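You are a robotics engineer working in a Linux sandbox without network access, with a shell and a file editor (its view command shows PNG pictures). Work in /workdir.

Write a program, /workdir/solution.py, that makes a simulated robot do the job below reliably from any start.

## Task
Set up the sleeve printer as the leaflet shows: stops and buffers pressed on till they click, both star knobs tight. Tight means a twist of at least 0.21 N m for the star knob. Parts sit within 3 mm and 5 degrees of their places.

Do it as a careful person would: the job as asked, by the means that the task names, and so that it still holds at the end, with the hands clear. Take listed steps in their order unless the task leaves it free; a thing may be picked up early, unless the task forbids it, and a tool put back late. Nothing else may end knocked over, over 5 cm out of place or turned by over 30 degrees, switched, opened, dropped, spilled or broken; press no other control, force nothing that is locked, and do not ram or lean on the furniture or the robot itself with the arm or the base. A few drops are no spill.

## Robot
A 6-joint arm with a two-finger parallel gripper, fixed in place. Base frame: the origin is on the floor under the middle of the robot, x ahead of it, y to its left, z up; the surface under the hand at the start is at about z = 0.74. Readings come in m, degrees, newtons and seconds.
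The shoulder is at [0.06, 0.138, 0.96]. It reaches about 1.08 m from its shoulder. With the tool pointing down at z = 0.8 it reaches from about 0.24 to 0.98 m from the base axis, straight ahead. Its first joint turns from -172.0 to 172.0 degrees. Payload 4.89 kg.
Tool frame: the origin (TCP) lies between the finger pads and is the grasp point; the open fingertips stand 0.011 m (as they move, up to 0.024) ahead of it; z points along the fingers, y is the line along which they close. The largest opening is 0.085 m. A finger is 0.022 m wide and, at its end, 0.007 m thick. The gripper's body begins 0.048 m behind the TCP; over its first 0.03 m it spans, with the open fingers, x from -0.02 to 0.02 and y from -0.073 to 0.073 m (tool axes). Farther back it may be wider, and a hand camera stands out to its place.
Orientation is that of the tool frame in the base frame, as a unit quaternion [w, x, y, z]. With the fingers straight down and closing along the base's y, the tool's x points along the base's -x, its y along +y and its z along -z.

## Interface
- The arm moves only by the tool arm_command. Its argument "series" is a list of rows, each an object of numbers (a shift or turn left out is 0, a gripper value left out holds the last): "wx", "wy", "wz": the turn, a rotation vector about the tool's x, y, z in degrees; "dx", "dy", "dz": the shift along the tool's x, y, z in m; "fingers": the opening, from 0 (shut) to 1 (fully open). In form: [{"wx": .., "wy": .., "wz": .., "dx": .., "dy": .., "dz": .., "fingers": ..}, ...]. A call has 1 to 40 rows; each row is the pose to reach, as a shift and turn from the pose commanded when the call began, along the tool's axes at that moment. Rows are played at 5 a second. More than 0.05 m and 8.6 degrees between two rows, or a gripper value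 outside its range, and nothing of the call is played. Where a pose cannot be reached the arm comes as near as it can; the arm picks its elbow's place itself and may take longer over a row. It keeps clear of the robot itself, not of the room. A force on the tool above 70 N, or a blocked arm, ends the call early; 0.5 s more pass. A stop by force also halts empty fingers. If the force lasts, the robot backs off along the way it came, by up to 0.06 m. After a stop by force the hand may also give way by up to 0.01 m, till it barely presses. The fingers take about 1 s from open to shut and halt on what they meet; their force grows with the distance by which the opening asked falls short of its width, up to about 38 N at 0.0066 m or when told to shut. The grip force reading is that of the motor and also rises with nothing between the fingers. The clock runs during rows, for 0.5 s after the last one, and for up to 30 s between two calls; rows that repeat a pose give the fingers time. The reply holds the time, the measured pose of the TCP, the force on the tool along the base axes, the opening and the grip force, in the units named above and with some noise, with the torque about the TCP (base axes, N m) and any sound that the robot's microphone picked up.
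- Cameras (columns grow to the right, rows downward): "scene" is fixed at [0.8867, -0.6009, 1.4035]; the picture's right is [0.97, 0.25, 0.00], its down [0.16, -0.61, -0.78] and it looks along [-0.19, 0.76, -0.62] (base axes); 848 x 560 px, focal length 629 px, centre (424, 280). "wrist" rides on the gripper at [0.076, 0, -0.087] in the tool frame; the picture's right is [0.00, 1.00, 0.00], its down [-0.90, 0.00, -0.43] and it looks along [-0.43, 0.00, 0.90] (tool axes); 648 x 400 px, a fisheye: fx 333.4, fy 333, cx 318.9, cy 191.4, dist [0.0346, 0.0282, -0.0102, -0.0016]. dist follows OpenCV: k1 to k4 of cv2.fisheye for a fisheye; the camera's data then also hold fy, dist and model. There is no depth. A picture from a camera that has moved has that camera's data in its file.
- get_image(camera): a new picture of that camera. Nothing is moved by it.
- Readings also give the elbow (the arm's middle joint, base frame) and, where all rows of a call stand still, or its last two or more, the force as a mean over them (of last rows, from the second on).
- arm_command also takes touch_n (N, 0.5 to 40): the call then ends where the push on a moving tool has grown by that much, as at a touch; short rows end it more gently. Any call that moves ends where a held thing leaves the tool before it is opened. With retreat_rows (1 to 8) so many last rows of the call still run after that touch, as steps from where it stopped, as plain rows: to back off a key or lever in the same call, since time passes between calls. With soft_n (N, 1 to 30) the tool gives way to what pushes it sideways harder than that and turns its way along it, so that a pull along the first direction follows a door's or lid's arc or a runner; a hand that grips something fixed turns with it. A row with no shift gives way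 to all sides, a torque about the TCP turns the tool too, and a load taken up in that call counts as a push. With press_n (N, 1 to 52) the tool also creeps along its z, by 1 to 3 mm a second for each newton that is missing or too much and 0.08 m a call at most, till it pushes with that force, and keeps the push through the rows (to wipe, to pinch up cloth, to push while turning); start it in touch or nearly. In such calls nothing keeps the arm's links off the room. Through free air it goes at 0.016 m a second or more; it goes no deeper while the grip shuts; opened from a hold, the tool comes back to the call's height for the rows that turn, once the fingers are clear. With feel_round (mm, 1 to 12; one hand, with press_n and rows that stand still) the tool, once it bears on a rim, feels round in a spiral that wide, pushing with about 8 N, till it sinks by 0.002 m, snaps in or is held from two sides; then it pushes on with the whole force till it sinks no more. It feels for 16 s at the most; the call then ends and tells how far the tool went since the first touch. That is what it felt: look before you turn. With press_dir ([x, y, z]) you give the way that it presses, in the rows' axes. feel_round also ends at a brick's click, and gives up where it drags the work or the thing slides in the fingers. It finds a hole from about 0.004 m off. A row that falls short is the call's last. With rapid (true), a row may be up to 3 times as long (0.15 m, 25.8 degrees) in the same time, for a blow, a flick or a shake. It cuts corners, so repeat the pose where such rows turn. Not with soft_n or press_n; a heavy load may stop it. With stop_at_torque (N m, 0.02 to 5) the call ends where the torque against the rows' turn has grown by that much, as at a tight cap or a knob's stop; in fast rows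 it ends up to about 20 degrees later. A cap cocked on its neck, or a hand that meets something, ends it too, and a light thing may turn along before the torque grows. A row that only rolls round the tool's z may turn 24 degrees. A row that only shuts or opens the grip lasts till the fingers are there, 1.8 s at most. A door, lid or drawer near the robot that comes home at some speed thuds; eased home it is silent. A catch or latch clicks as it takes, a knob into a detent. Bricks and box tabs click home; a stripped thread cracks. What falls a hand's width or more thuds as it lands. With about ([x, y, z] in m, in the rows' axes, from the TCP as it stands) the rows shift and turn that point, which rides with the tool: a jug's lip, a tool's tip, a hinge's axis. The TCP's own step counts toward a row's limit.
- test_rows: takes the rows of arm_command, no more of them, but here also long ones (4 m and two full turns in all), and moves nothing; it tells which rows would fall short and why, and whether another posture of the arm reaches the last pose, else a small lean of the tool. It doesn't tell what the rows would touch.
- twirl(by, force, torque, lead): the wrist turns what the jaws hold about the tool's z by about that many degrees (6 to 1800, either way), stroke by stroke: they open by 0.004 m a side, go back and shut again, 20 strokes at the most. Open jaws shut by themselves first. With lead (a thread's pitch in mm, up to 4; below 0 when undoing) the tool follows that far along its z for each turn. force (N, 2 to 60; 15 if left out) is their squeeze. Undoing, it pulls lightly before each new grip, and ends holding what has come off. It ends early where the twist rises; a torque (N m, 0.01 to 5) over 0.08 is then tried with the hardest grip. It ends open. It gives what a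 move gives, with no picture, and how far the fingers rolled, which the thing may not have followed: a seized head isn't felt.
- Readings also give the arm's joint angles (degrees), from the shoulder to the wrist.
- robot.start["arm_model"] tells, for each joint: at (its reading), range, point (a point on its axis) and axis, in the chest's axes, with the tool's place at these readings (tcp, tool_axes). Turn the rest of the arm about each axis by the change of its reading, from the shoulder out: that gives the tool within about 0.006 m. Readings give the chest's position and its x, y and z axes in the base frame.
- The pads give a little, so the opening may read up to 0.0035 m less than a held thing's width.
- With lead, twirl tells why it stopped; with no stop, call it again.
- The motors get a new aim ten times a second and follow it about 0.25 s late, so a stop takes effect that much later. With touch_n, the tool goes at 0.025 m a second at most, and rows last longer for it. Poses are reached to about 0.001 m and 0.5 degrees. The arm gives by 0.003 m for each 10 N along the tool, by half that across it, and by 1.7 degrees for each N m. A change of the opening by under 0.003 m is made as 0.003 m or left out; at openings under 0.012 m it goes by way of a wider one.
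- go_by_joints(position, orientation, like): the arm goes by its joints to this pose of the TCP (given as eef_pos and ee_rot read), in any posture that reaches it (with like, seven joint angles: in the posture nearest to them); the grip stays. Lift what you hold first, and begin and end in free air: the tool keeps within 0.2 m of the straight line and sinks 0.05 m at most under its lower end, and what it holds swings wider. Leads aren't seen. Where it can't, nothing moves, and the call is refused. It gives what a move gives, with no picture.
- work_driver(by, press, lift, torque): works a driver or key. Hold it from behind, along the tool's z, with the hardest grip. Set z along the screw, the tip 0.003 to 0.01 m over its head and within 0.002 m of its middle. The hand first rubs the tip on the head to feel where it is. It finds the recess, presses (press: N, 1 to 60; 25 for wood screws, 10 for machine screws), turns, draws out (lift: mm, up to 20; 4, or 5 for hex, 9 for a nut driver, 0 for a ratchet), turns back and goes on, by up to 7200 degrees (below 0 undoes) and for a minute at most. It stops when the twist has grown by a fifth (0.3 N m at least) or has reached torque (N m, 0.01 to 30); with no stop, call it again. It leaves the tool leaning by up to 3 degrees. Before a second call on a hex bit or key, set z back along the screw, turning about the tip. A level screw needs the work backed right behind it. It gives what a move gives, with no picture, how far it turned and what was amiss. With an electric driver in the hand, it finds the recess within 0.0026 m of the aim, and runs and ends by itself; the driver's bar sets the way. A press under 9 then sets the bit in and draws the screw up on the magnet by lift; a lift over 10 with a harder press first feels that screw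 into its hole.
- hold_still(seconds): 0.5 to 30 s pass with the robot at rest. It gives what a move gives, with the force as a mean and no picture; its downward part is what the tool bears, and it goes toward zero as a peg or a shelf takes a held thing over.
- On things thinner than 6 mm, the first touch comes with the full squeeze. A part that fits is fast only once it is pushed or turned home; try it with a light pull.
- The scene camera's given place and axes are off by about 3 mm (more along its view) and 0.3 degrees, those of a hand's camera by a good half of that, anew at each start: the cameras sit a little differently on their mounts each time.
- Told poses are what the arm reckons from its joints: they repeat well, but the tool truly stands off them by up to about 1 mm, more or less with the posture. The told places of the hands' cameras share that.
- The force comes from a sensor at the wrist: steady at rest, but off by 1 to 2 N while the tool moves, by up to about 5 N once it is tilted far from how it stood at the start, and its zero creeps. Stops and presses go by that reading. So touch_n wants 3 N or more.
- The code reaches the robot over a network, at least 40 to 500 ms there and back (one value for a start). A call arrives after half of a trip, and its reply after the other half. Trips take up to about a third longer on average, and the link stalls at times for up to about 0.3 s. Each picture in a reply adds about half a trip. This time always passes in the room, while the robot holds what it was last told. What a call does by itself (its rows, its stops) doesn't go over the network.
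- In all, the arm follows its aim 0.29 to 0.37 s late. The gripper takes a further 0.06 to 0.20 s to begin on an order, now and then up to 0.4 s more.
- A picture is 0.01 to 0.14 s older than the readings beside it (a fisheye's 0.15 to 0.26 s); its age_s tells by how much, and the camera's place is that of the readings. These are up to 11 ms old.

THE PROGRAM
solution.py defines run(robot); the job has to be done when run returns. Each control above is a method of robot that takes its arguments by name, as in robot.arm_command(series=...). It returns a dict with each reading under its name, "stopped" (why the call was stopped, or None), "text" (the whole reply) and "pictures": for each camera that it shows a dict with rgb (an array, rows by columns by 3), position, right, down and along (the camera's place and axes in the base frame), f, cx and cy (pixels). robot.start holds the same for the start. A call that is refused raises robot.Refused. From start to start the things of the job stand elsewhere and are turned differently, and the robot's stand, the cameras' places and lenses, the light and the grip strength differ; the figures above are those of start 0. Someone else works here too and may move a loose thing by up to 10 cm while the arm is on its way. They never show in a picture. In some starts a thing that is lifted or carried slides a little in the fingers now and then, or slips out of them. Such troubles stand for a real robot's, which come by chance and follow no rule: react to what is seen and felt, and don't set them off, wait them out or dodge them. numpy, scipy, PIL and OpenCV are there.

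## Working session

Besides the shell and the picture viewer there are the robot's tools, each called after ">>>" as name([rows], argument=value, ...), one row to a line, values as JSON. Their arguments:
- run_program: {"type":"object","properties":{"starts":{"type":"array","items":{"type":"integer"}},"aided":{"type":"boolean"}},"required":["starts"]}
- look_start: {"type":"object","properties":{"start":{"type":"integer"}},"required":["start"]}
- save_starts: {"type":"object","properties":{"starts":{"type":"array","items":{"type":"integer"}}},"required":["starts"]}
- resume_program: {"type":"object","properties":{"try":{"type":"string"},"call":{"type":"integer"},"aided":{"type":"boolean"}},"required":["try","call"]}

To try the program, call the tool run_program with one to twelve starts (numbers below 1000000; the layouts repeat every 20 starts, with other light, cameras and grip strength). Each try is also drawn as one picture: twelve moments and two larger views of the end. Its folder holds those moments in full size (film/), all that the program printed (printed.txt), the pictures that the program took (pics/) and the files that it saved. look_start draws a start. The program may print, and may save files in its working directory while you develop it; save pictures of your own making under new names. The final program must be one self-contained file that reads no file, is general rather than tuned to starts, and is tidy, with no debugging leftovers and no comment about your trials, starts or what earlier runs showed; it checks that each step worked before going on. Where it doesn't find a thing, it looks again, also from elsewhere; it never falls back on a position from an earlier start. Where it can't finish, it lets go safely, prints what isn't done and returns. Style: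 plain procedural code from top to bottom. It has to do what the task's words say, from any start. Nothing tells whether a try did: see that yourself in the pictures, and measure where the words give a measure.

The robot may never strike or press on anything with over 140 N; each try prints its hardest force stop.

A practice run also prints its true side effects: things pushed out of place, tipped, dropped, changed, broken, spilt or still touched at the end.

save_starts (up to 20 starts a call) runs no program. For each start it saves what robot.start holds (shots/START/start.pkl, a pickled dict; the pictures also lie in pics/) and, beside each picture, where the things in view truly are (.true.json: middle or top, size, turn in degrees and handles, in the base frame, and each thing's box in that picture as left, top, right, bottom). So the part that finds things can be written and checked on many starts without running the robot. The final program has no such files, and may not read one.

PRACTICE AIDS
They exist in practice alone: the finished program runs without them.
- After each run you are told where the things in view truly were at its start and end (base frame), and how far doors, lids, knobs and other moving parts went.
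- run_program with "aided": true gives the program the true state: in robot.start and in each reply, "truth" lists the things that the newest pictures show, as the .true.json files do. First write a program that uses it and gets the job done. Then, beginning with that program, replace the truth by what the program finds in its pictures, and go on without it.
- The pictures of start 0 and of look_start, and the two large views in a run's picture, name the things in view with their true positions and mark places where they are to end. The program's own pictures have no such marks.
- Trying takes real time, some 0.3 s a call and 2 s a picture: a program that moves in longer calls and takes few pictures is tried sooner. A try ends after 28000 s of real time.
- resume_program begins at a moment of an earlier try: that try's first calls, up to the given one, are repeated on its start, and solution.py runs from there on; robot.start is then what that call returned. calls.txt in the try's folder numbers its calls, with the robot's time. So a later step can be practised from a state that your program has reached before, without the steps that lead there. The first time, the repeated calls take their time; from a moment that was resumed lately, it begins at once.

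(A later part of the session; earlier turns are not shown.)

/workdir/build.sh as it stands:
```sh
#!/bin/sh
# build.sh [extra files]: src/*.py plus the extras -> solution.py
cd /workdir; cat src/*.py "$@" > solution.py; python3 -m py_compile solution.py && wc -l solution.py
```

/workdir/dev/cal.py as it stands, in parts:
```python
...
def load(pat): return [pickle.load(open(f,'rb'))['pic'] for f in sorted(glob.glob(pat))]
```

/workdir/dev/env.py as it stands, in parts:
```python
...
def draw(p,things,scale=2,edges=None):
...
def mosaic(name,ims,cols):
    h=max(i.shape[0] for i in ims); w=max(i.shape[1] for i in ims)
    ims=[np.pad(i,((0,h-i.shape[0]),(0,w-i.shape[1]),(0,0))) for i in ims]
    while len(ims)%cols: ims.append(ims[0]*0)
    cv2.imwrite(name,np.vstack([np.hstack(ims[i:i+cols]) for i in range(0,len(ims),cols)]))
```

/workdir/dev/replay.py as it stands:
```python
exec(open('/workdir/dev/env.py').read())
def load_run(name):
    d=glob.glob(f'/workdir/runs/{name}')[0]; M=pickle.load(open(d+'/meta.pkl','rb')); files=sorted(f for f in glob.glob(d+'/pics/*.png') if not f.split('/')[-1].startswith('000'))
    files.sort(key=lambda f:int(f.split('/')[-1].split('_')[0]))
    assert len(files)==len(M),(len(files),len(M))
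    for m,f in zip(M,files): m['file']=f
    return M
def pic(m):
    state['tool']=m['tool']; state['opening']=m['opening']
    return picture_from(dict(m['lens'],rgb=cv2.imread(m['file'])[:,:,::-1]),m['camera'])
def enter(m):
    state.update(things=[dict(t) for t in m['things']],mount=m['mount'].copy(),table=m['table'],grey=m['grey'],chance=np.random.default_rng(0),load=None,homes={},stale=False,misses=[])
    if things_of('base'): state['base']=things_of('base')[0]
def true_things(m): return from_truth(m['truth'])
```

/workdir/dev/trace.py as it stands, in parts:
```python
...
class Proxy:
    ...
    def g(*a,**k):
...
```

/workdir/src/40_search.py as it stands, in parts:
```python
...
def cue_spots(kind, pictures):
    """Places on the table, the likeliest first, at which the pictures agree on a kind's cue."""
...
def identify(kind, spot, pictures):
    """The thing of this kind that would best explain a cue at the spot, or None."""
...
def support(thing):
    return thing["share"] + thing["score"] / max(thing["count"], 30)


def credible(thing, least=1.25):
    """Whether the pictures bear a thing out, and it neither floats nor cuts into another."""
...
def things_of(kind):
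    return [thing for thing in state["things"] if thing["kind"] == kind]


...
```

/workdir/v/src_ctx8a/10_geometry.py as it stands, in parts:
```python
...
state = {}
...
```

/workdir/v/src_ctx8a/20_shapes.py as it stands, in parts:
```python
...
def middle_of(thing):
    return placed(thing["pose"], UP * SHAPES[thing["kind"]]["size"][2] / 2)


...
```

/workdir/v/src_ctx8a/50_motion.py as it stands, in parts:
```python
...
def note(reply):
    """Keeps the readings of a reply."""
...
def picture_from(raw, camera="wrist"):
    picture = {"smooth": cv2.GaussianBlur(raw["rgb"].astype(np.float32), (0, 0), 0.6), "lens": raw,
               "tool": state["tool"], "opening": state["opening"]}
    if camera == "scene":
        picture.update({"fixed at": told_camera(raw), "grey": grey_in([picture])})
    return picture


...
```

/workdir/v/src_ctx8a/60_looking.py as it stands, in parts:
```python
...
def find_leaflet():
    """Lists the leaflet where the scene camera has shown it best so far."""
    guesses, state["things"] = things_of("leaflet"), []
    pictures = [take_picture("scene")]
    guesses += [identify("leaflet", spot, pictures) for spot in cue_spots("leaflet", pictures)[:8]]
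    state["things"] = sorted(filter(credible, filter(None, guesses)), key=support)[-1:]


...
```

View /workdir/v/ext.png

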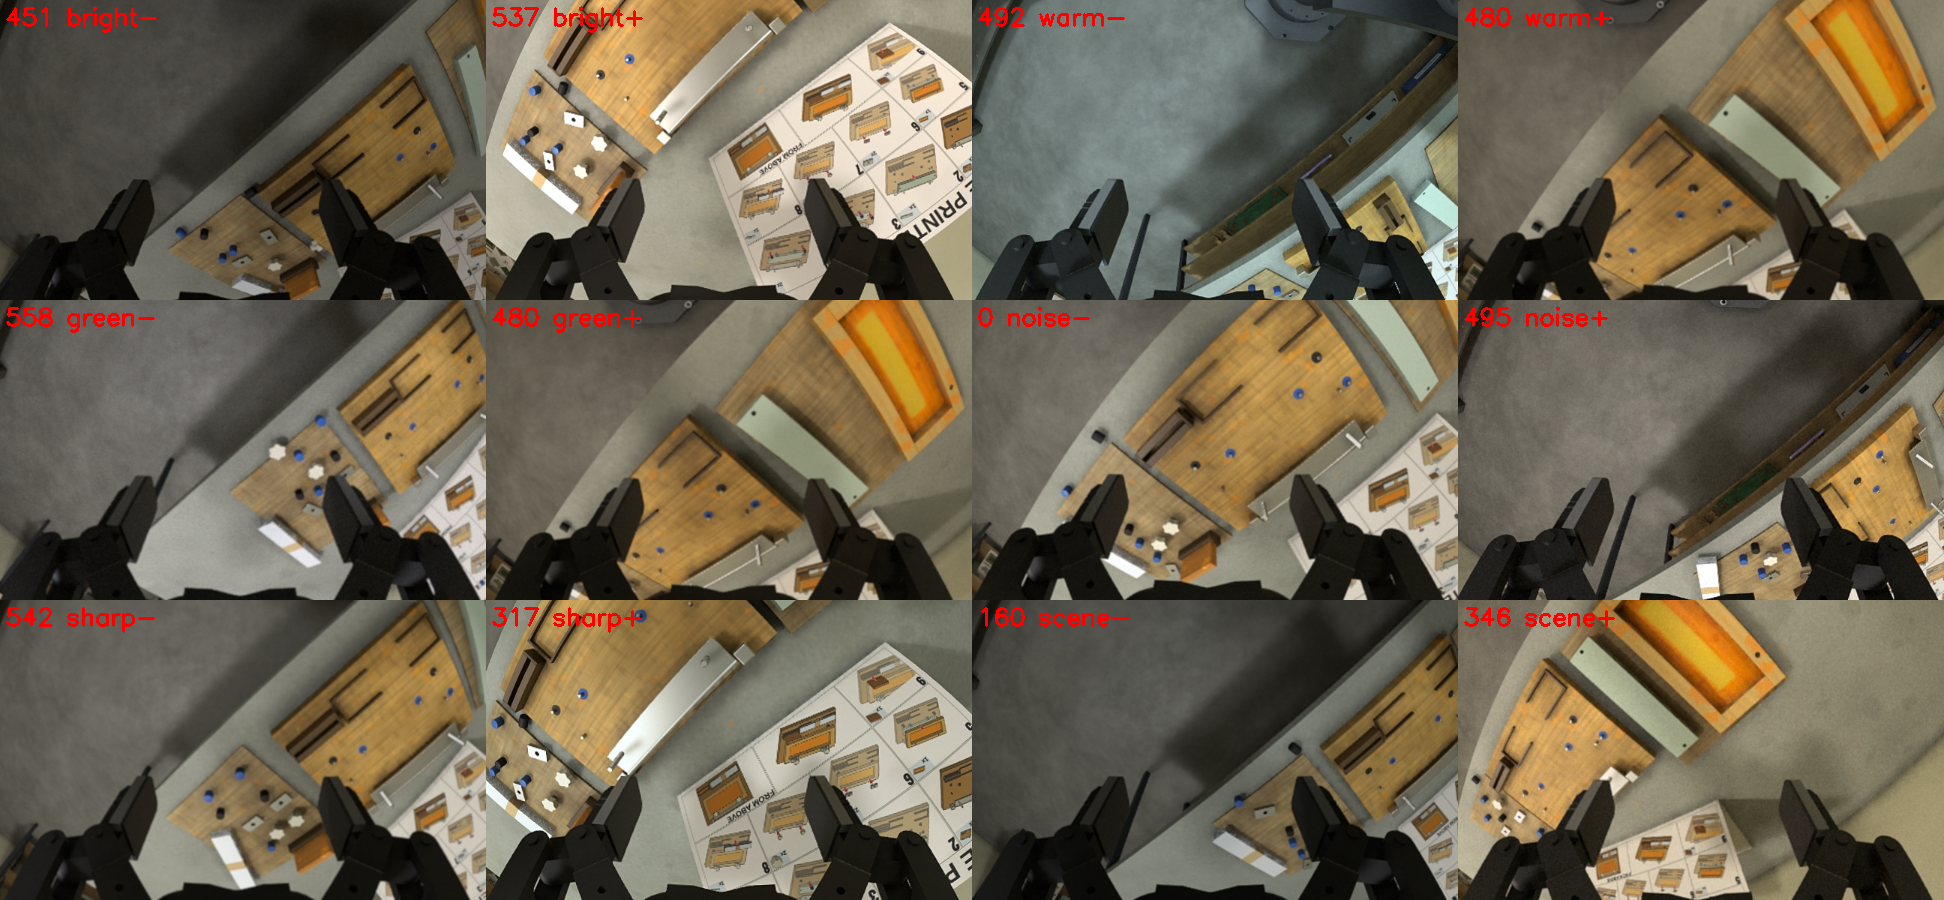

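```bash
cd /workdir; cat > dev/t39.py <<'E'
exec(open('/workdir/dev/replay.py').read())
np.set_printoptions(suppress=True,precision=1)
ref=pickle.load(open('/workdir/dev/leaf.pkl','rb')); ims=[]
for n in (517,410,505,476,528,348):
    S=pickle.load(open(f'/workdir/shots/{n}/start.pkl','rb')); state.clear(); state.update(things=[],table=740.,chance=np.random.default_rng(0),clicks=0,grey=None); note(S)
    p=picture_from(S['pictures']['scene'],'scene')
    G=[g for g in (identify("leaflet", spot, [p]) for spot in cue_spots("leaflet", [p])[:8]) if g]
    print(n,ref[n%20][:3,3],p['grey'],*[f"{middle_of(g).round()} {support(g):.2f}/{g['colour']:.1f}/{g['count']}" for g in G])
    ims.append(cv2.resize(draw(p,[g for g in G if credible(g)],1),None,fx=.75,fy=.75))
mosaic('/workdir/v/l.png',ims,3)
E
python3 dev/t39.py
```

```text
517 [630.7 435.2 873.6] [130.6 124.8 104.2] [ 630. -269.  874.] 0.04/1.0/0 [572. 596. 872.] 0.32/0.3/100 [590. 415. 877.] 0.43/0.3/119 [975. 966. 872.] 0.84/0.3/58 [-111. 1036.  880.] 1.59/0.8/49
410 [760.1 593.  871.5] [116.5 107.8  90.5] [766. 586. 877.] 1.94/0.8/93 [ 973. -140.  875.] 0.23/0.5/71 [ 426. -330.  876.] 1.45/0.7/48
505 [908.7 276.7 860.6] [144.6 149.9 129.7] [908. 267. 862.] 1.95/1.0/119 [-73. 350. 847.] 0.65/0.2/84 [1058. -408.  877.] 1.34/0.8/51 [422.  79. 884.] 0.63/0.1/122
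476 [807.2 520.7 865.1] [153.3 160.1 140.1] [  10. 1202.  879.] 1.30/0.8/56 [787. 509. 871.] 1.55/0.9/114 [ 831. -142.  875.] 0.21/0.3/105 [ 460. 1004.  876.] 0.91/0.2/64
528 [670.  425.2 874.5] [122.6 126.5 109.3] [707. 392. 862.] 1.13/0.7/109 [-85. 369. 851.] 0.71/0.3/100 [ 784. -190.  876.] 0.82/0.6/55
348 [670.  425.2 874.5] [138.6 132.6 106.1] [814. 448. 864.] 0.65/0.7/105 [ 788. -394.  876.] 0.61/0.6/44
```

View /workdir/v/l.png

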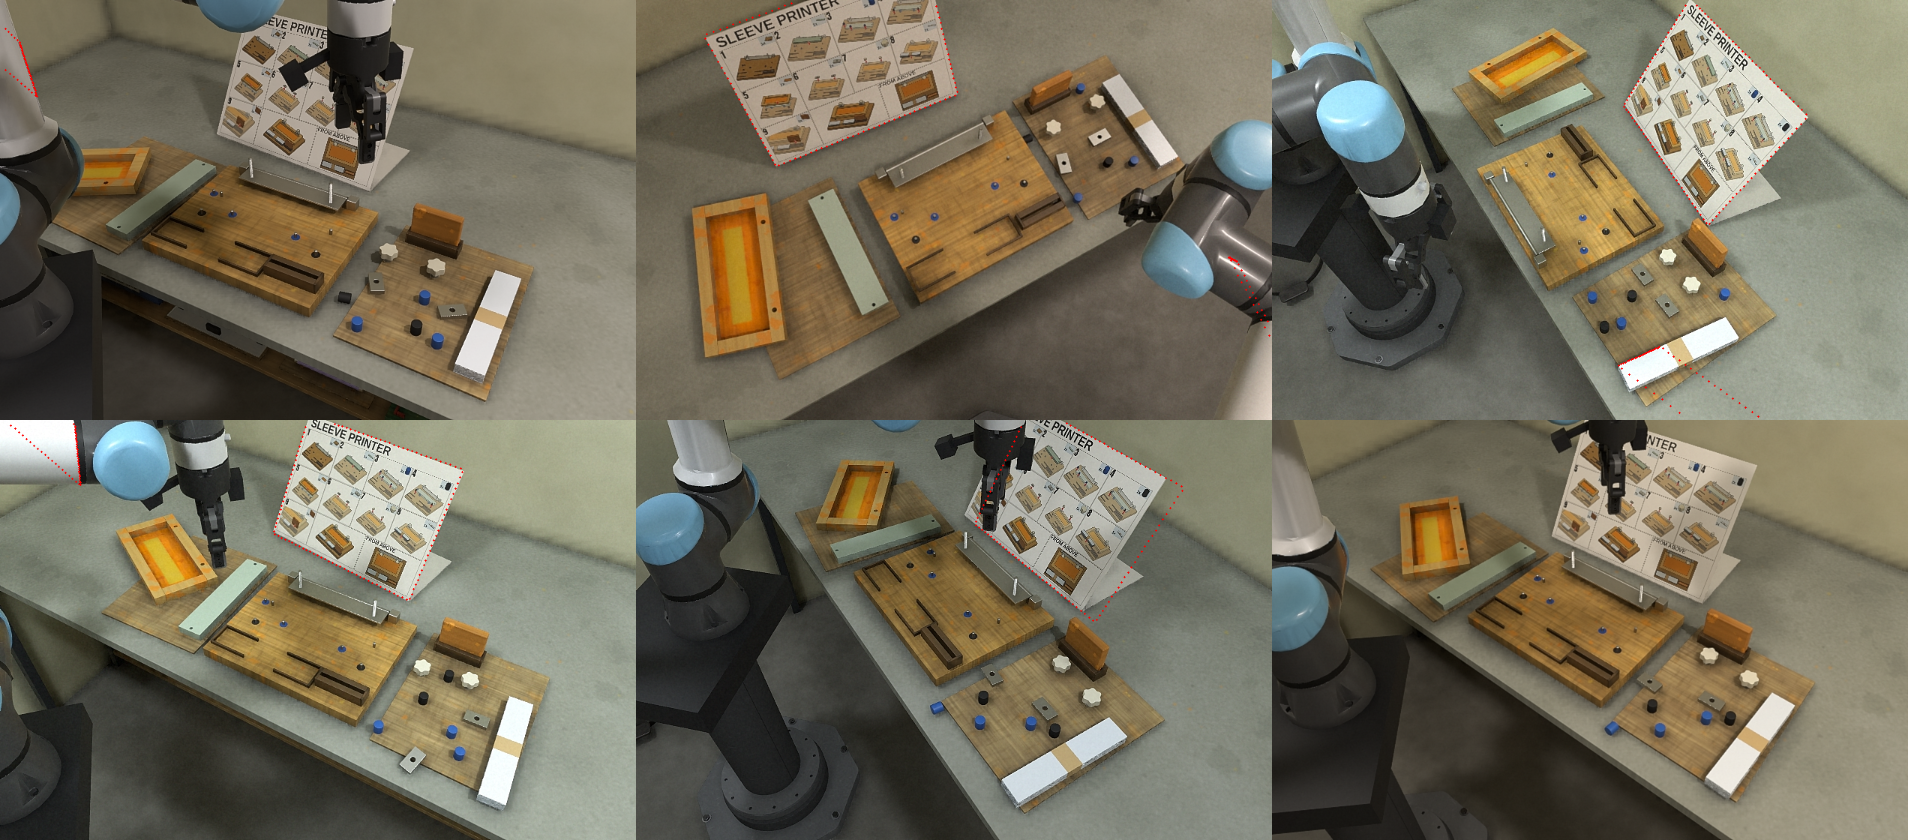

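```bash
cd /workdir; python3 - <<'E'
p='src/60_looking.py'; s=open(p).read()
old='''    state["things"] = sorted(filter(credible, filter(None, guesses)), key=support)[-1:]
'''
new='''    in_view = [guess for guess in guesses if guess and guess["count"] > 65 and credible(guess)]
    state["things"] = sorted(in_view, key=lambda guess: guess["score"])[-1:]
'''
assert old in s; open(p,'w').write(s.replace(old,new))
E
cat > dev/t32.py <<'E'
exec(open('/workdir/dev/replay.py').read())
ref=pickle.load(open('/workdir/dev/leaf.pkl','rb')); R=[]
for d in sorted(glob.glob('/workdir/shots/*')):
    n=int(d.split('/')[-1]); S=pickle.load(open(d+'/start.pkl','rb')); state.clear(); state.update(things=[],table=740.,chance=np.random.default_rng(0),clicks=0,grey=None); note(S)
    take_picture=lambda c: picture_from(S['pictures']['scene'],'scene')
    find_leaflet(); L=things_of('leaflet')
    R.append((round(float(norm(L[0]['pose'][:3,3]-ref[n%20][:3,3]))) if L else 999,n,L and L[0]['count']))
print(len(R),sorted(R)[-8:],sorted(r[2] for r in R if r[2])[:8])
E
python3 dev/t32.py; ./build.sh dev/trace.py; awk 'length>110' src/*.py | wc -l; cp -r src v/src_ctx8b
```

```text
240 [(22, 514, 122), (23, 456, 122), (23, 476, 114), (24, 447, 122), (31, 466, 118), (52, 528, 109), (999, 348, []), (999, 517, [])] [84, 85, 93, 99, 100, 103, 104, 104]
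1743 solution.py
0
```

>>> run_program(starts=[319,451,537,457,492,480,416,495,542,517,454,528])

```text
start 319: the program ran to its end; ended at 1930 s after 693 calls; force stops 0; side effects: none; picture: runs/038_start319/film.png
truly, at the start (base frame, m): printer base middle [0.64, 0.039, 0.765], turned -45.0 degrees; printing bed middle [0.485, 0.208, 0.755], turned -133.0 degrees; orange screen middle [0.375, 0.321, 0.757], turned 48.0 degrees; clamp plate middle [0.786, -0.12, 0.75], turned 172.0 degrees; clamp plate middle [0.829, -0.17, 0.75], turned 85.0 degrees; small squeegee middle [0.923, -0.067, 0.788], turned -45.0 degrees; blank sleeve pack middle [0.925, -0.267, 0.756], turned 45.0 degrees; register stop middle [0.799, -0.313, 0.755], turned -171.0 degrees; register stop middle [0.759, -0.25, 0.755], turned 135.0 degrees; register stop middle [0.847, -0.273, 0.755], turned 19.0 degrees; rubber buffer middle [0.673, -0.231, 0.75], turned 162.0 degrees; rubber buffer middle [0.923, -0.191, 0.756], turned 160.0 degrees; star knob middle [0.996, -0.105, 0.758], turned 44.0 degrees; star knob middle [0.799, -0.226, 0.758], turned 42.0 degrees; hinge plate middle [0.72, 0.119, 0.787], turned to -0.0 degrees (shut 0.0, open 100.0); press parts board middle [0.877, -0.191, 0.754], turned -45.0 degrees
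truly, at the end (base frame, m): printer base middle [0.64, 0.039, 0.765], turned -45.0 degrees; orange screen middle [0.667, 0.066, 0.798], turned -45.0 degrees; clamp plate middle [0.648, 0.174, 0.814], turned 135.0 degrees; clamp plate middle [0.775, 0.046, 0.814], turned 135.0 degrees; small squeegee middle [0.658, -0.112, 0.809], turned -45.0 degrees; blank sleeve pack middle [0.536, 0.009, 0.777], turned -45.0 degrees; star knob middle [0.775, 0.046, 0.83], turned 54.0 degrees; star knob middle [0.647, 0.174, 0.83], turned 56.0 degrees; press parts board middle [0.877, -0.191, 0.754], turned -45.0 degrees; hinge plate middle [0.72, 0.119, 0.787], turned to -0.0 degrees (shut 0.0, open 100.0)
truly, parts that move: hinge plate turns from 0 (shut) to 100 (open) degrees: -0 at the start, -0 to -0 on the way, -0 at the end
The printer is set up.

start 451: the program ran to its end; ended at 2726 s after 937 calls; force stops 0; side effects: none; picture: runs/038_start451/film.png
truly, at the start (base frame, m): printer base middle [0.64, 0.18, 0.765], turned -45.0 degrees; printing bed middle [0.478, 0.425, 0.755], turned 40.0 degrees; orange screen middle [0.298, 0.465, 0.757], turned -145.0 degrees; clamp plate middle [0.793, -0.011, 0.75], turned 31.0 degrees; clamp plate middle [0.88, -0.068, 0.75], turned 127.0 degrees; small squeegee middle [0.923, 0.074, 0.788], turned -45.0 degrees; blank sleeve pack middle [1.02, 0.009, 0.756], turned 55.0 degrees; register stop middle [0.786, -0.203, 0.749], turned -61.0 degrees; register stop middle [0.833, -0.089, 0.755], turned 33.0 degrees; register stop middle [0.862, -0.114, 0.755], turned 119.0 degrees; rubber buffer middle [0.673, -0.054, 0.749], turned -139.0 degrees; rubber buffer middle [0.781, -0.15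, 0.756], turned -148.0 degrees; star knob middle [0.825, 0.1, 0.754], turned 48.0 degrees; star knob middle [0.88, 0.008, 0.758], turned 48.0 degrees
truly, at the end (base frame, m): printer base middle [0.64, 0.18, 0.765], turned -45.0 degrees; orange screen middle [0.667, 0.208, 0.798], turned -45.0 degrees; clamp plate middle [0.647, 0.315, 0.814], turned -45.0 degrees; clamp plate middle [0.775, 0.187, 0.814], turned 135.0 degrees; small squeegee middle [0.659, 0.029, 0.809], turned -45.0 degrees; blank sleeve pack middle [0.537, 0.15, 0.777], turned -45.0 degrees; rubber buffer middle [0.711, 0.075, 0.777], turned -121.0 degrees; rubber buffer middle [0.534, 0.251, 0.777], turned -105.0 degrees; star knob middle [0.774, 0.188, 0.83], turned 56.0 degrees; star knob middle [0.647, 0.315, 0.83], turned -6.0 degrees; press parts board middle [0.877, -0.05, 0.754], turned -45.0 degrees
truly, parts that move: hinge plate turns from 0 (shut) to 100 (open) degrees: -0 at the start, -0 to -0 on the way, -0 at the end
The printer is set up.

start 537: the program ran to its end; ended at 2129 s after 764 calls; force stops 0; side effects: none; picture: runs/038_start537/film.png
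truly, at the start (base frame, m): printer base middle [0.463, 0.145, 0.765], turned -45.0 degrees; printing bed middle [0.293, 0.306, 0.755], turned 42.0 degrees; orange screen middle [0.114, 0.453, 0.757], turned 164.0 degrees; clamp plate middle [0.618, -0.042, 0.75], turned 74.0 degrees; clamp plate middle [0.712, -0.139, 0.75], turned -12.0 degrees; small squeegee middle [0.756, 0.02, 0.788], turned -46.0 degrees; blank sleeve pack middle [0.757, -0.18, 0.756], turned 44.0 degrees; register stop middle [0.553, -0.122, 0.755], turned 134.0 degrees; register stop middle [0.66, -0.19, 0.755], turned 2.0 degrees; register stop middle [0.68, -0.102, 0.755], turned 47.0 degrees; rubber buffer middle [0.556, -0.057, 0.749], turned 60.0 degrees; rubber buffer middle [0.64, -0.157, 0.756], turned -67.0 degrees; star knob middle [0.662, 0.012, 0.758], turned -38.0 degrees; star knob middle [0.726, -0.049, 0.758], turned -180.0 degrees; hinge plate middle [0.543, 0.225, 0.787], turned to -0.0 degrees (shut 0.0, open 100.0); printer leaflet middle [0.644, 0.44, 0.873], turned -50.0 degrees
truly, at the end (base frame, m): printer base middle [0.463, 0.145, 0.765], turned -45.0 degrees; orange screen middle [0.49, 0.172, 0.798], turned -45.0 degrees; clamp plate middle [0.47, 0.279, 0.814], turned 135.0 degrees; clamp plate middle [0.597, 0.153, 0.814], turned -45.0 degrees; small squeegee middle [0.482, -0.007, 0.809], turned -45.0 degrees; blank sleeve pack middle [0.36, 0.115, 0.777], turned -45.0 degrees; rubber buffer middle [0.357, 0.216, 0.777], turned -30.0 degrees; star knob middle [0.471, 0.28, 0.83], turned -71.0 degrees; star knob middle [0.598, 0.152, 0.83], turned 114.0 degrees; press parts board middle [0.709, -0.103, 0.754], turned -46.0 degrees
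truly, parts that move: hinge plate turns from 0 (shut) to 100 (open) degrees: -0 at the start, -0 to -0 on the way, -0 at the end
The printer is set up.

start 457: the program ran to its end; ended at 4420 s after 1805 calls; force stops 0; side effects: none; picture: runs/038_start457/film.png
truly, at the start (base frame, m): printer base middle [0.463, 0.145, 0.765], turned -45.0 degrees; printing bed middle [0.293, 0.306, 0.755], turned 42.0 degrees; orange screen middle [0.114, 0.453, 0.757], turned 164.0 degrees; clamp plate middle [0.618, -0.042, 0.75], turned 74.0 degrees; clamp plate middle [0.712, -0.139, 0.75], turned -12.0 degrees; small squeegee middle [0.756, 0.02, 0.788], turned -46.0 degrees; blank sleeve pack middle [0.757, -0.18, 0.756], turned 44.0 degrees; register stop middle [0.553, -0.122, 0.755], turned 134.0 degrees; register stop middle [0.66, -0.19, 0.755], turned 2.0 degrees; register stop middle [0.68, -0.102, 0.755], turned 47.0 degrees; rubber buffer middle [0.556, -0.057, 0.749], turned 60.0 degrees; rubber buffer middle [0.64, -0.157, 0.756], turned -67.0 degrees; star knob middle [0.662, 0.012, 0.758], turned -38.0 degrees; star knob middle [0.726, -0.049, 0.758], turned -180.0 degrees; press parts board middle [0.709, -0.103, 0.754], turned -46.0 degrees; hinge plate middle [0.543, 0.225, 0.787], turned to -0.0 degrees (shut 0.0, open 100.0)
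truly, at the end (base frame, m): printer base middle [0.459, 0.144, 0.765], turned -44.0 degrees; orange screen middle [0.487, 0.17, 0.798], turned -44.0 degrees; clamp plate middle [0.613, -0.154, 0.75], turned 60.0 degrees; clamp plate middle [0.594, 0.153, 0.814], turned -44.0 degrees; small squeegee middle [0.756, 0.02, 0.788], turned -46.0 degrees; blank sleeve pack middle [0.757, -0.18, 0.756], turned 44.0 degrees; rubber buffer middle [0.532, 0.039, 0.777], turned 108.0 degrees; star knob middle [0.612, -0.153, 0.767], turned -60.0 degrees; star knob middle [0.726, -0.049, 0.758], turned -180.0 degrees; hinge plate middle [0.538, 0.225, 0.787], turned to -0.0 degrees (shut 0.0, open 100.0); printer leaflet middle [0.644, 0.44, 0.873], turned -50.0 degrees; screen board middle [0.232, 0.375, 0.743], turned -48.0 degrees
truly, parts that move: hinge plate turns from 0 (shut) to 100 (open) degrees: -0 at the start, -0 to -0 on the way, -0 at the end
Stopped because no loose plate was found. Not done: knob, knob, pack, squeegee

start 492: the program ran to its end; ended at 2164 s after 672 calls; force stops 0; side effects: none; picture: runs/038_start492/film.png
truly, at the start (base frame, m): printer base middle [0.66, 0.017, 0.765], turned -134.0 degrees; printing bed middle [0.542, 0.212, 0.754], turned 62.0 degrees; orange screen middle [0.299, 0.339, 0.757], turned 17.0 degrees; clamp plate middle [0.813, -0.152, 0.75], turned -41.0 degrees; clamp plate middle [0.859, -0.203, 0.75], turned -130.0 degrees; small squeegee middle [0.923, -0.072, 0.788], turned -41.0 degrees; blank sleeve pack middle [0.938, -0.272, 0.756], turned 49.0 degrees; register stop middle [0.776, -0.196, 0.755], turned -114.0 degrees; register stop middle [0.904, -0.125, 0.755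], turned 89.0 degrees; register stop middle [0.761, -0.263, 0.755], turned -22.0 degrees; rubber buffer middle [0.801, -0.08, 0.75], turned 128.0 degrees; rubber buffer middle [0.915, -0.207, 0.756], turned 127.0 degrees; star knob middle [1.029, -0.133, 0.758], turned -89.0 degrees; star knob middle [0.869, -0.266, 0.758], turned -28.0 degrees
truly, at the end (base frame, m): printer base middle [0.66, 0.017, 0.765], turned -134.0 degrees; orange screen middle [0.687, -0.01, 0.798], turned -134.0 degrees; clamp plate middle [0.795, 0.01, 0.814], turned 45.0 degrees; clamp plate middle [0.669, -0.118, 0.814], turned -135.0 degrees; small squeegee middle [0.509, -0.003, 0.809], turned 45.0 degrees; blank sleeve pack middle [0.63, 0.12, 0.777], turned 46.0 degrees; star knob middle [0.795, 0.011, 0.83], turned -95.0 degrees; star knob middle [0.669, -0.118, 0.83], turned -39.0 degrees; hinge plate middle [0.741, -0.062, 0.787], turned to -0.0 degrees (shut 0.0, open 100.0); screen board middle [0.41, 0.276, 0.743], turned -45.0 degrees; printer leaflet middle [0.852, 0.275, 0.873], turned -49.0 degrees
truly, parts that move: hinge plate turns from 0 (shut) to 100 (open) degrees: -0 at the start, -0 to -0 on the way, -0 at the end
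The printer is set up.

start 480: the program ran to its end; ended at 2210 s after 747 calls; force stops 0; side effects: none; picture: runs/038_start480/film.png
truly, at the start (base frame, m): printer base middle [0.605, 0.216, 0.765], turned -45.0 degrees; printing bed middle [0.452, 0.429, 0.755], turned 52.0 degrees; orange screen middle [0.297, 0.562, 0.757], turned 46.0 degrees; clamp plate middle [0.977, 0.045, 0.75], turned -168.0 degrees; clamp plate middle [0.781, -0.099, 0.75], turned -75.0 degrees; small squeegee middle [0.887, 0.11, 0.788], turned -45.0 degrees; blank sleeve pack middle [0.914, -0.115, 0.756], turned -132.0 degrees; register stop middle [0.752, -0.157, 0.749], turned -117.0 degrees; register stop middle [0.88, -0.019, 0.755], turned -20.0 degrees; register stop middle [0.926, 0.014, 0.755], turned -175.0 degrees; rubber buffer middle [0.632, -0.057, 0.749], turned 141.0 degrees; rubber buffer middle [0.839, -0.035, 0.756], turned 159.0 degrees; star knob middle [0.817, 0.058, 0.758], turned -170.0 degrees; star knob middle [0.87, 0.028, 0.758], turned 135.0 degrees; screen board middle [0.38, 0.486, 0.743], turned -38.0 degrees; hinge plate middle [0.684, 0.296, 0.787], turned to -0.0 degrees (shut 0.0, open 100.0)
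truly, at the end (base frame, m): printer base middle [0.605, 0.216, 0.765], turned -45.0 degrees; orange screen middle [0.632, 0.243, 0.798], turned -45.0 degrees; clamp plate middle [0.613, 0.35, 0.814], turned 135.0 degrees; clamp plate middle [0.74, 0.224, 0.814], turned -45.0 degrees; small squeegee middle [0.623, 0.064, 0.809], turned -45.0 degrees; blank sleeve pack middle [0.502, 0.186, 0.777], turned 135.0 degrees; star knob middle [0.612, 0.35, 0.83], turned 175.0 degrees; star knob middle [0.739, 0.223, 0.83], turned 114.0 degrees; press parts board middle [0.841, -0.014, 0.754], turned -45.0 degrees; hinge plate middle [0.684, 0.296, 0.787], turned to -0.0 degrees (shut 0.0, open 100.0)
truly, parts that move: hinge plate turns from 0 (shut) to 100 (open) degrees: -0 at the start, -0 to -0 on the way, -0 at the end
The printer is set up.

start 416: the program ran to its end; ended at 1991 s after 687 calls; force stops 0; side effects: none; picture: runs/038_start416/film.png
truly, at the start (base frame, m): printer base middle [0.605, 0.216, 0.765], turned -45.0 degrees; printing bed middle [0.449, 0.395, 0.755], turned 47.0 degrees; orange screen middle [0.327, 0.579, 0.757], turned -74.0 degrees; clamp plate middle [0.703, -0.1, 0.75], turned -150.0 degrees; clamp plate middle [0.847, -0.051, 0.75], turned -42.0 degrees; small squeegee middle [0.887, 0.11, 0.788], turned -45.0 degrees; blank sleeve pack middle [0.867, -0.124, 0.756], turned 49.0 degrees; register stop middle [0.666, -0.024, 0.755], turned 69.0 degrees; register stop middle [0.79, -0.067, 0.755], turned 72.0 degrees; register stop middle [0.783, -0.112, 0.755], turned 138.0 degrees; rubber buffer middle [0.769, 0.016, 0.756], turned -175.0 degrees; rubber buffer middle [0.839, 0.054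, 0.756], turned -45.0 degrees; star knob middle [0.793, 0.082, 0.758], turned 176.0 degrees; star knob middle [0.87, 0.028, 0.758], turned 135.0 degrees; screen board middle [0.382, 0.458, 0.743], turned -43.0 degrees; hinge plate middle [0.684, 0.296, 0.787], turned to -0.0 degrees (shut 0.0, open 100.0)
truly, at the end (base frame, m): printer base middle [0.604, 0.216, 0.765], turned -45.0 degrees; orange screen middle [0.632, 0.243, 0.798], turned -45.0 degrees; clamp plate middle [0.612, 0.35, 0.814], turned 135.0 degrees; clamp plate middle [0.739, 0.223, 0.814], turned -45.0 degrees; small squeegee middle [0.623, 0.064, 0.809], turned -45.0 degrees; blank sleeve pack middle [0.501, 0.186, 0.777], turned -45.0 degrees; rubber buffer middle [0.499, 0.287, 0.777], turned -158.0 degrees; star knob middle [0.612, 0.35, 0.83], turned 176.0 degrees; star knob middle [0.739, 0.223, 0.83], turned 115.0 degrees; press parts board middle [0.841, -0.014, 0.754], turned -45.0 degrees
truly, parts that move: hinge plate turns from 0 (shut) to 100 (open) degrees: -0 at the start, -0 to -0 on the way, -0 at the end
The printer is set up.

start 495: the program ran to its end; ended at 2041 s after 666 calls; force stops 0; side effects: none; picture: runs/038_start495/film.png
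truly, at the start (base frame, m): printer base middle [0.642, 0.24, 0.765], turned 45.0 degrees; printing bed middle [0.487, 0.458, 0.755], turned 54.0 degrees; orange screen middle [0.341, 0.584, 0.757], turned -146.0 degrees; clamp plate middle [0.869, 0.121, 0.75], turned 102.0 degrees; clamp plate middle [0.865, 0.016, 0.75], turned -45.0 degrees; small squeegee middle [0.923, 0.145, 0.788], turned -45.0 degrees; blank sleeve pack middle [0.891, -0.133, 0.756], turned -174.0 degrees; register stop middle [0.75, 0.03, 0.755], turned -36.0 degrees; register stop middle [0.781, -0.063, 0.755], turned 109.0 degrees; register stop middle [0.837, -0.011, 0.755], turned 114.0 degrees; rubber buffer middle [0.707, 0.041, 0.753], turned 54.0 degrees; rubber buffer middle [0.743, -0.042, 0.756], turned 137.0 degrees; star knob middle [1.006, 0.004, 0.758], turned 107.0 degrees; star knob middle [0.776, -0.005, 0.758], turned -47.0 degrees
truly, at the end (base frame, m): printer base middle [0.642, 0.24, 0.765], turned 45.0 degrees; orange screen middle [0.615, 0.267, 0.798], turned 45.0 degrees; clamp plate middle [0.508, 0.249, 0.814], turned 45.0 degrees; clamp plate middle [0.636, 0.376, 0.814], turned 49.0 degrees; small squeegee middle [0.794, 0.258, 0.809], turned 45.0 degrees; blank sleeve pack middle [0.671, 0.137, 0.777], turned -136.0 degrees; register stop middle [0.515, 0.168, 0.777], turned 19.0 degrees; rubber buffer middle [0.57, 0.135, 0.777], turned 103.0 degrees; rubber buffer middle [0.748, 0.311, 0.777], turned 167.0 degrees; star knob middle [0.635, 0.375, 0.83], turned 127.0 degrees; star knob middle [0.507, 0.249, 0.83], turned -95.0 degrees; printer leaflet middle [0.903, 0.485, 0.873], turned -40.0 degrees; hinge plate middle [0.563, 0.321, 0.787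], turned to -0.0 degrees (shut 0.0, open 100.0); press parts board middle [0.877, 0.021, 0.754], turned -45.0 degrees
truly, parts that move: hinge plate turns from 0 (shut) to 100 (open) degrees: -0 at the start, -0 to -0 on the way, -0 at the end
The printer is set up.

start 542: the program ran to its end; ended at 1983 s after 690 calls; force stops 0; side effects: none; picture: runs/038_start542/film.png
truly, at the start (base frame, m): printer base middle [0.64, 0.039, 0.765], turned -45.0 degrees; printing bed middle [0.457, 0.244, 0.755], turned 33.0 degrees; orange screen middle [0.336, 0.396, 0.757], turned -136.0 degrees; clamp plate middle [0.816, -0.152, 0.75], turned -43.0 degrees; clamp plate middle [0.874, -0.207, 0.75], turned -43.0 degrees; small squeegee middle [0.928, -0.077, 0.788], turned -43.0 degrees; blank sleeve pack middle [1.008, -0.244, 0.756], turned 18.0 degrees; register stop middle [0.744, -0.236, 0.755], turned -32.0 degrees; register stop middle [0.945, -0.162, 0.755], turned -46.0 degrees; register stop middle [0.798, -0.297, 0.755], turned 127.0 degrees; rubber buffer middle [0.796, -0.187, 0.756], turned -176.0 degrees; rubber buffer middle [0.842, -0.275, 0.756], turned 107.0 degrees; star knob middle [0.855, -0.119, 0.758], turned 92.0 degrees; star knob middle [0.891, -0.156, 0.758], turned 143.0 degrees; press parts board middle [0.886, -0.202, 0.754], turned -43.0 degrees
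truly, at the end (base frame, m): printer base middle [0.64, 0.039, 0.765], turned -45.0 degrees; orange screen middle [0.667, 0.067, 0.798], turned -45.0 degrees; clamp plate middle [0.647, 0.174, 0.814], turned -45.0 degrees; clamp plate middle [0.775, 0.047, 0.814], turned -45.0 degrees; small squeegee middle [0.659, -0.112, 0.809], turned -45.0 degrees; blank sleeve pack middle [0.537, 0.009, 0.777], turned -45.0 degrees; star knob middle [0.647, 0.174, 0.83], turned 175.0 degrees; star knob middle [0.775, 0.046, 0.83], turned 114.0 degrees; hinge plate middle [0.72, 0.119, 0.787], turned to -0.0 degrees (shut 0.0, open 100.0); press parts board middle [0.886, -0.202, 0.754], turned -43.0 degrees
truly, parts that move: hinge plate turns from 0 (shut) to 100 (open) degrees: -0 at the start, -0 to 0.1 on the way, -0 at the end
The printer is set up.

start 517: the program ran to its end; ended at 3614 s after 1374 calls; force stops 0; side effects: none; picture: runs/038_start517/film.png
truly, at the start (base frame, m): printer base middle [0.463, 0.145, 0.765], turned -45.0 degrees; printing bed middle [0.293, 0.306, 0.755], turned 42.0 degrees; orange screen middle [0.114, 0.453, 0.757], turned 164.0 degrees; clamp plate middle [0.618, -0.042, 0.75], turned 74.0 degrees; clamp plate middle [0.712, -0.139, 0.75], turned -12.0 degrees; small squeegee middle [0.756, 0.02, 0.788], turned -46.0 degrees; blank sleeve pack middle [0.757, -0.18, 0.756], turned 44.0 degrees; register stop middle [0.553, -0.122, 0.755], turned 134.0 degrees; register stop middle [0.66, -0.19, 0.755], turned 2.0 degrees; register stop middle [0.68, -0.102, 0.755], turned 47.0 degrees; rubber buffer middle [0.556, -0.057, 0.749], turned 60.0 degrees; rubber buffer middle [0.64, -0.157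, 0.756], turned -67.0 degrees; star knob middle [0.662, 0.012, 0.758], turned -38.0 degrees; star knob middle [0.726, -0.049, 0.758], turned -180.0 degrees; press parts board middle [0.709, -0.103, 0.754], turned -46.0 degrees; hinge plate middle [0.543, 0.225, 0.787], turned to -0.0 degrees (shut 0.0, open 100.0)
truly, at the end (base frame, m): printer base middle [0.463, 0.145, 0.765], turned -45.0 degrees; orange screen middle [0.49, 0.172, 0.798], turned -45.0 degrees; clamp plate middle [0.47, 0.28, 0.814], turned 135.0 degrees; clamp plate middle [0.597, 0.152, 0.814], turned -45.0 degrees; small squeegee middle [0.482, -0.006, 0.809], turned 135.0 degrees; blank sleeve pack middle [0.36, 0.115, 0.777], turned -45.0 degrees; rubber buffer middle [0.357, 0.216, 0.777], turned -25.0 degrees; star knob middle [0.47, 0.28, 0.83], turned -66.0 degrees; star knob middle [0.598, 0.152, 0.83], turned 176.0 degrees; press parts board middle [0.723, -0.094, 0.754], turned -48.0 degrees
truly, parts that move: hinge plate turns from 0 (shut) to 100 (open) degrees: -0 at the start, -0 to 1.6 on the way, -0 at the end
The printer is set up.

start 454: the program ran to its end; ended at 2011 s after 726 calls; force stops 0; side effects: none; picture: runs/038_start454/film.png
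truly, at the start (base frame, m): printer base middle [0.675, 0.216, 0.765], turned -45.0 degrees; printing bed middle [0.498, 0.393, 0.755], turned 51.0 degrees; orange screen middle [0.38, 0.558, 0.757], turned 21.0 degrees; clamp plate middle [0.87, 0.028, 0.75], turned 119.0 degrees; clamp plate middle [0.882, -0.061, 0.75], turned 47.0 degrees; small squeegee middle [0.958, 0.11, 0.788], turned -45.0 degrees; blank sleeve pack middle [0.938, -0.176, 0.755], turned 83.0 degrees; register stop middle [0.746, -0.063, 0.755], turned 40.0 degrees; register stop middle [0.846, -0.034, 0.755], turned 145.0 degrees; register stop middle [0.972, -0.012, 0.755], turned 141.0 degrees; rubber buffer middle [1.04, 0.05, 0.756], turned -106.0 degrees; rubber buffer middle [0.832, -0.121, 0.756], turned 172.0 degrees; star knob middle [0.874, 0.115, 0.758], turned 72.0 degrees; star knob middle [0.8, -0.05, 0.758], turned 141.0 degrees; screen board middle [0.426, 0.451, 0.743], turned -39.0 degrees; hinge plate middle [0.755, 0.296, 0.787], turned to -0.0 degrees (shut 0.0, open 100.0)
truly, at the end (base frame, m): printer base middle [0.675, 0.216, 0.765], turned -45.0 degrees; orange screen middle [0.702, 0.243, 0.798], turned -45.0 degrees; clamp plate middle [0.682, 0.35, 0.814], turned 135.0 degrees; clamp plate middle [0.809, 0.223, 0.814], turned -45.0 degrees; small squeegee middle [0.694, 0.064, 0.809], turned -45.0 degrees; blank sleeve pack middle [0.573, 0.186, 0.777], turned 135.0 degrees; star knob middle [0.683, 0.35, 0.83], turned 54.0 degrees; star knob middle [0.81, 0.223, 0.83], turned 174.0 degrees; press parts board middle [0.912, -0.014, 0.754], turned -45.0 degrees; hinge plate middle [0.755, 0.296, 0.787], turned to -0.0 degrees (shut 0.0, open 100.0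)
truly, parts that move: hinge plate turns from 0 (shut) to 100 (open) degrees: -0 at the start, -0 to 0.2 on the way, -0 at the end
The printer is set up.

start 528: the program ran to its end; ended at 2707 s after 897 calls; force stops 0; side effects: none; picture: runs/038_start528/film.png
truly, at the start (base frame, m): printer base middle [0.499, 0.18, 0.765], turned -45.0 degrees; printing bed middle [0.306, 0.351, 0.755], turned 40.0 degrees; orange screen middle [0.177, 0.515, 0.757], turned -81.0 degrees; clamp plate middle [0.62, 0.001, 0.75], turned -50.0 degrees; clamp plate middle [0.723, -0.054, 0.75], turned -45.0 degrees; small squeegee middle [0.781, 0.074, 0.788], turned -45.0 degrees; blank sleeve pack middle [0.766, -0.149, 0.756], turned 43.0 degrees; register stop middle [0.537, -0.091, 0.749], turned 133.0 degrees; register stop middle [0.617, -0.108, 0.755], turned 135.0 degrees; register stop middle [0.703, -0.092, 0.755], turned -60.0 degrees; rubber buffer middle [0.614, -0.057, 0.756], turned 70.0 degrees; rubber buffer middle [0.744, -0.098, 0.756], turned 33.0 degrees; star knob middle [0.743, 0.045, 0.758], turned 112.0 degrees; star knob middle [0.801, -0.021, 0.758], turned 88.0 degrees; hinge plate middle [0.578, 0.26, 0.787], turned to -0.0 degrees (shut 0.0, open 100.0); printer leaflet middle [0.686, 0.424, 0.873], turned -43.0 degrees
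truly, at the end (base frame, m): printer base middle [0.498, 0.18, 0.765], turned -45.0 degrees; orange screen middle [0.525, 0.208, 0.798], turned -45.0 degrees; clamp plate middle [0.506, 0.315, 0.814], turned -45.0 degrees; clamp plate middle [0.633, 0.187, 0.814], turned -45.0 degrees; small squeegee middle [0.517, 0.029, 0.809], turned -45.0 degrees; blank sleeve pack middle [0.395, 0.151, 0.777], turned -45.0 degrees; rubber buffer middle [0.569, 0.075, 0.777], turned 62.0 degrees; star knob middle [0.506, 0.315, 0.83], turned 55.0 degrees; star knob middle [0.633, 0.188, 0.83], turned 55.0 degrees; press parts board middle [0.735, -0.05, 0.754], turned -45.0 degrees; hinge plate middle [0.578, 0.26, 0.787], turned to -0.0 degrees (shut 0.0, open 100.0)
truly, parts that move: hinge plate turns from 0 (shut) to 100 (open) degrees: -0 at the start, -0 to -0 on the way, -0 at the end
The printer is set up.
```

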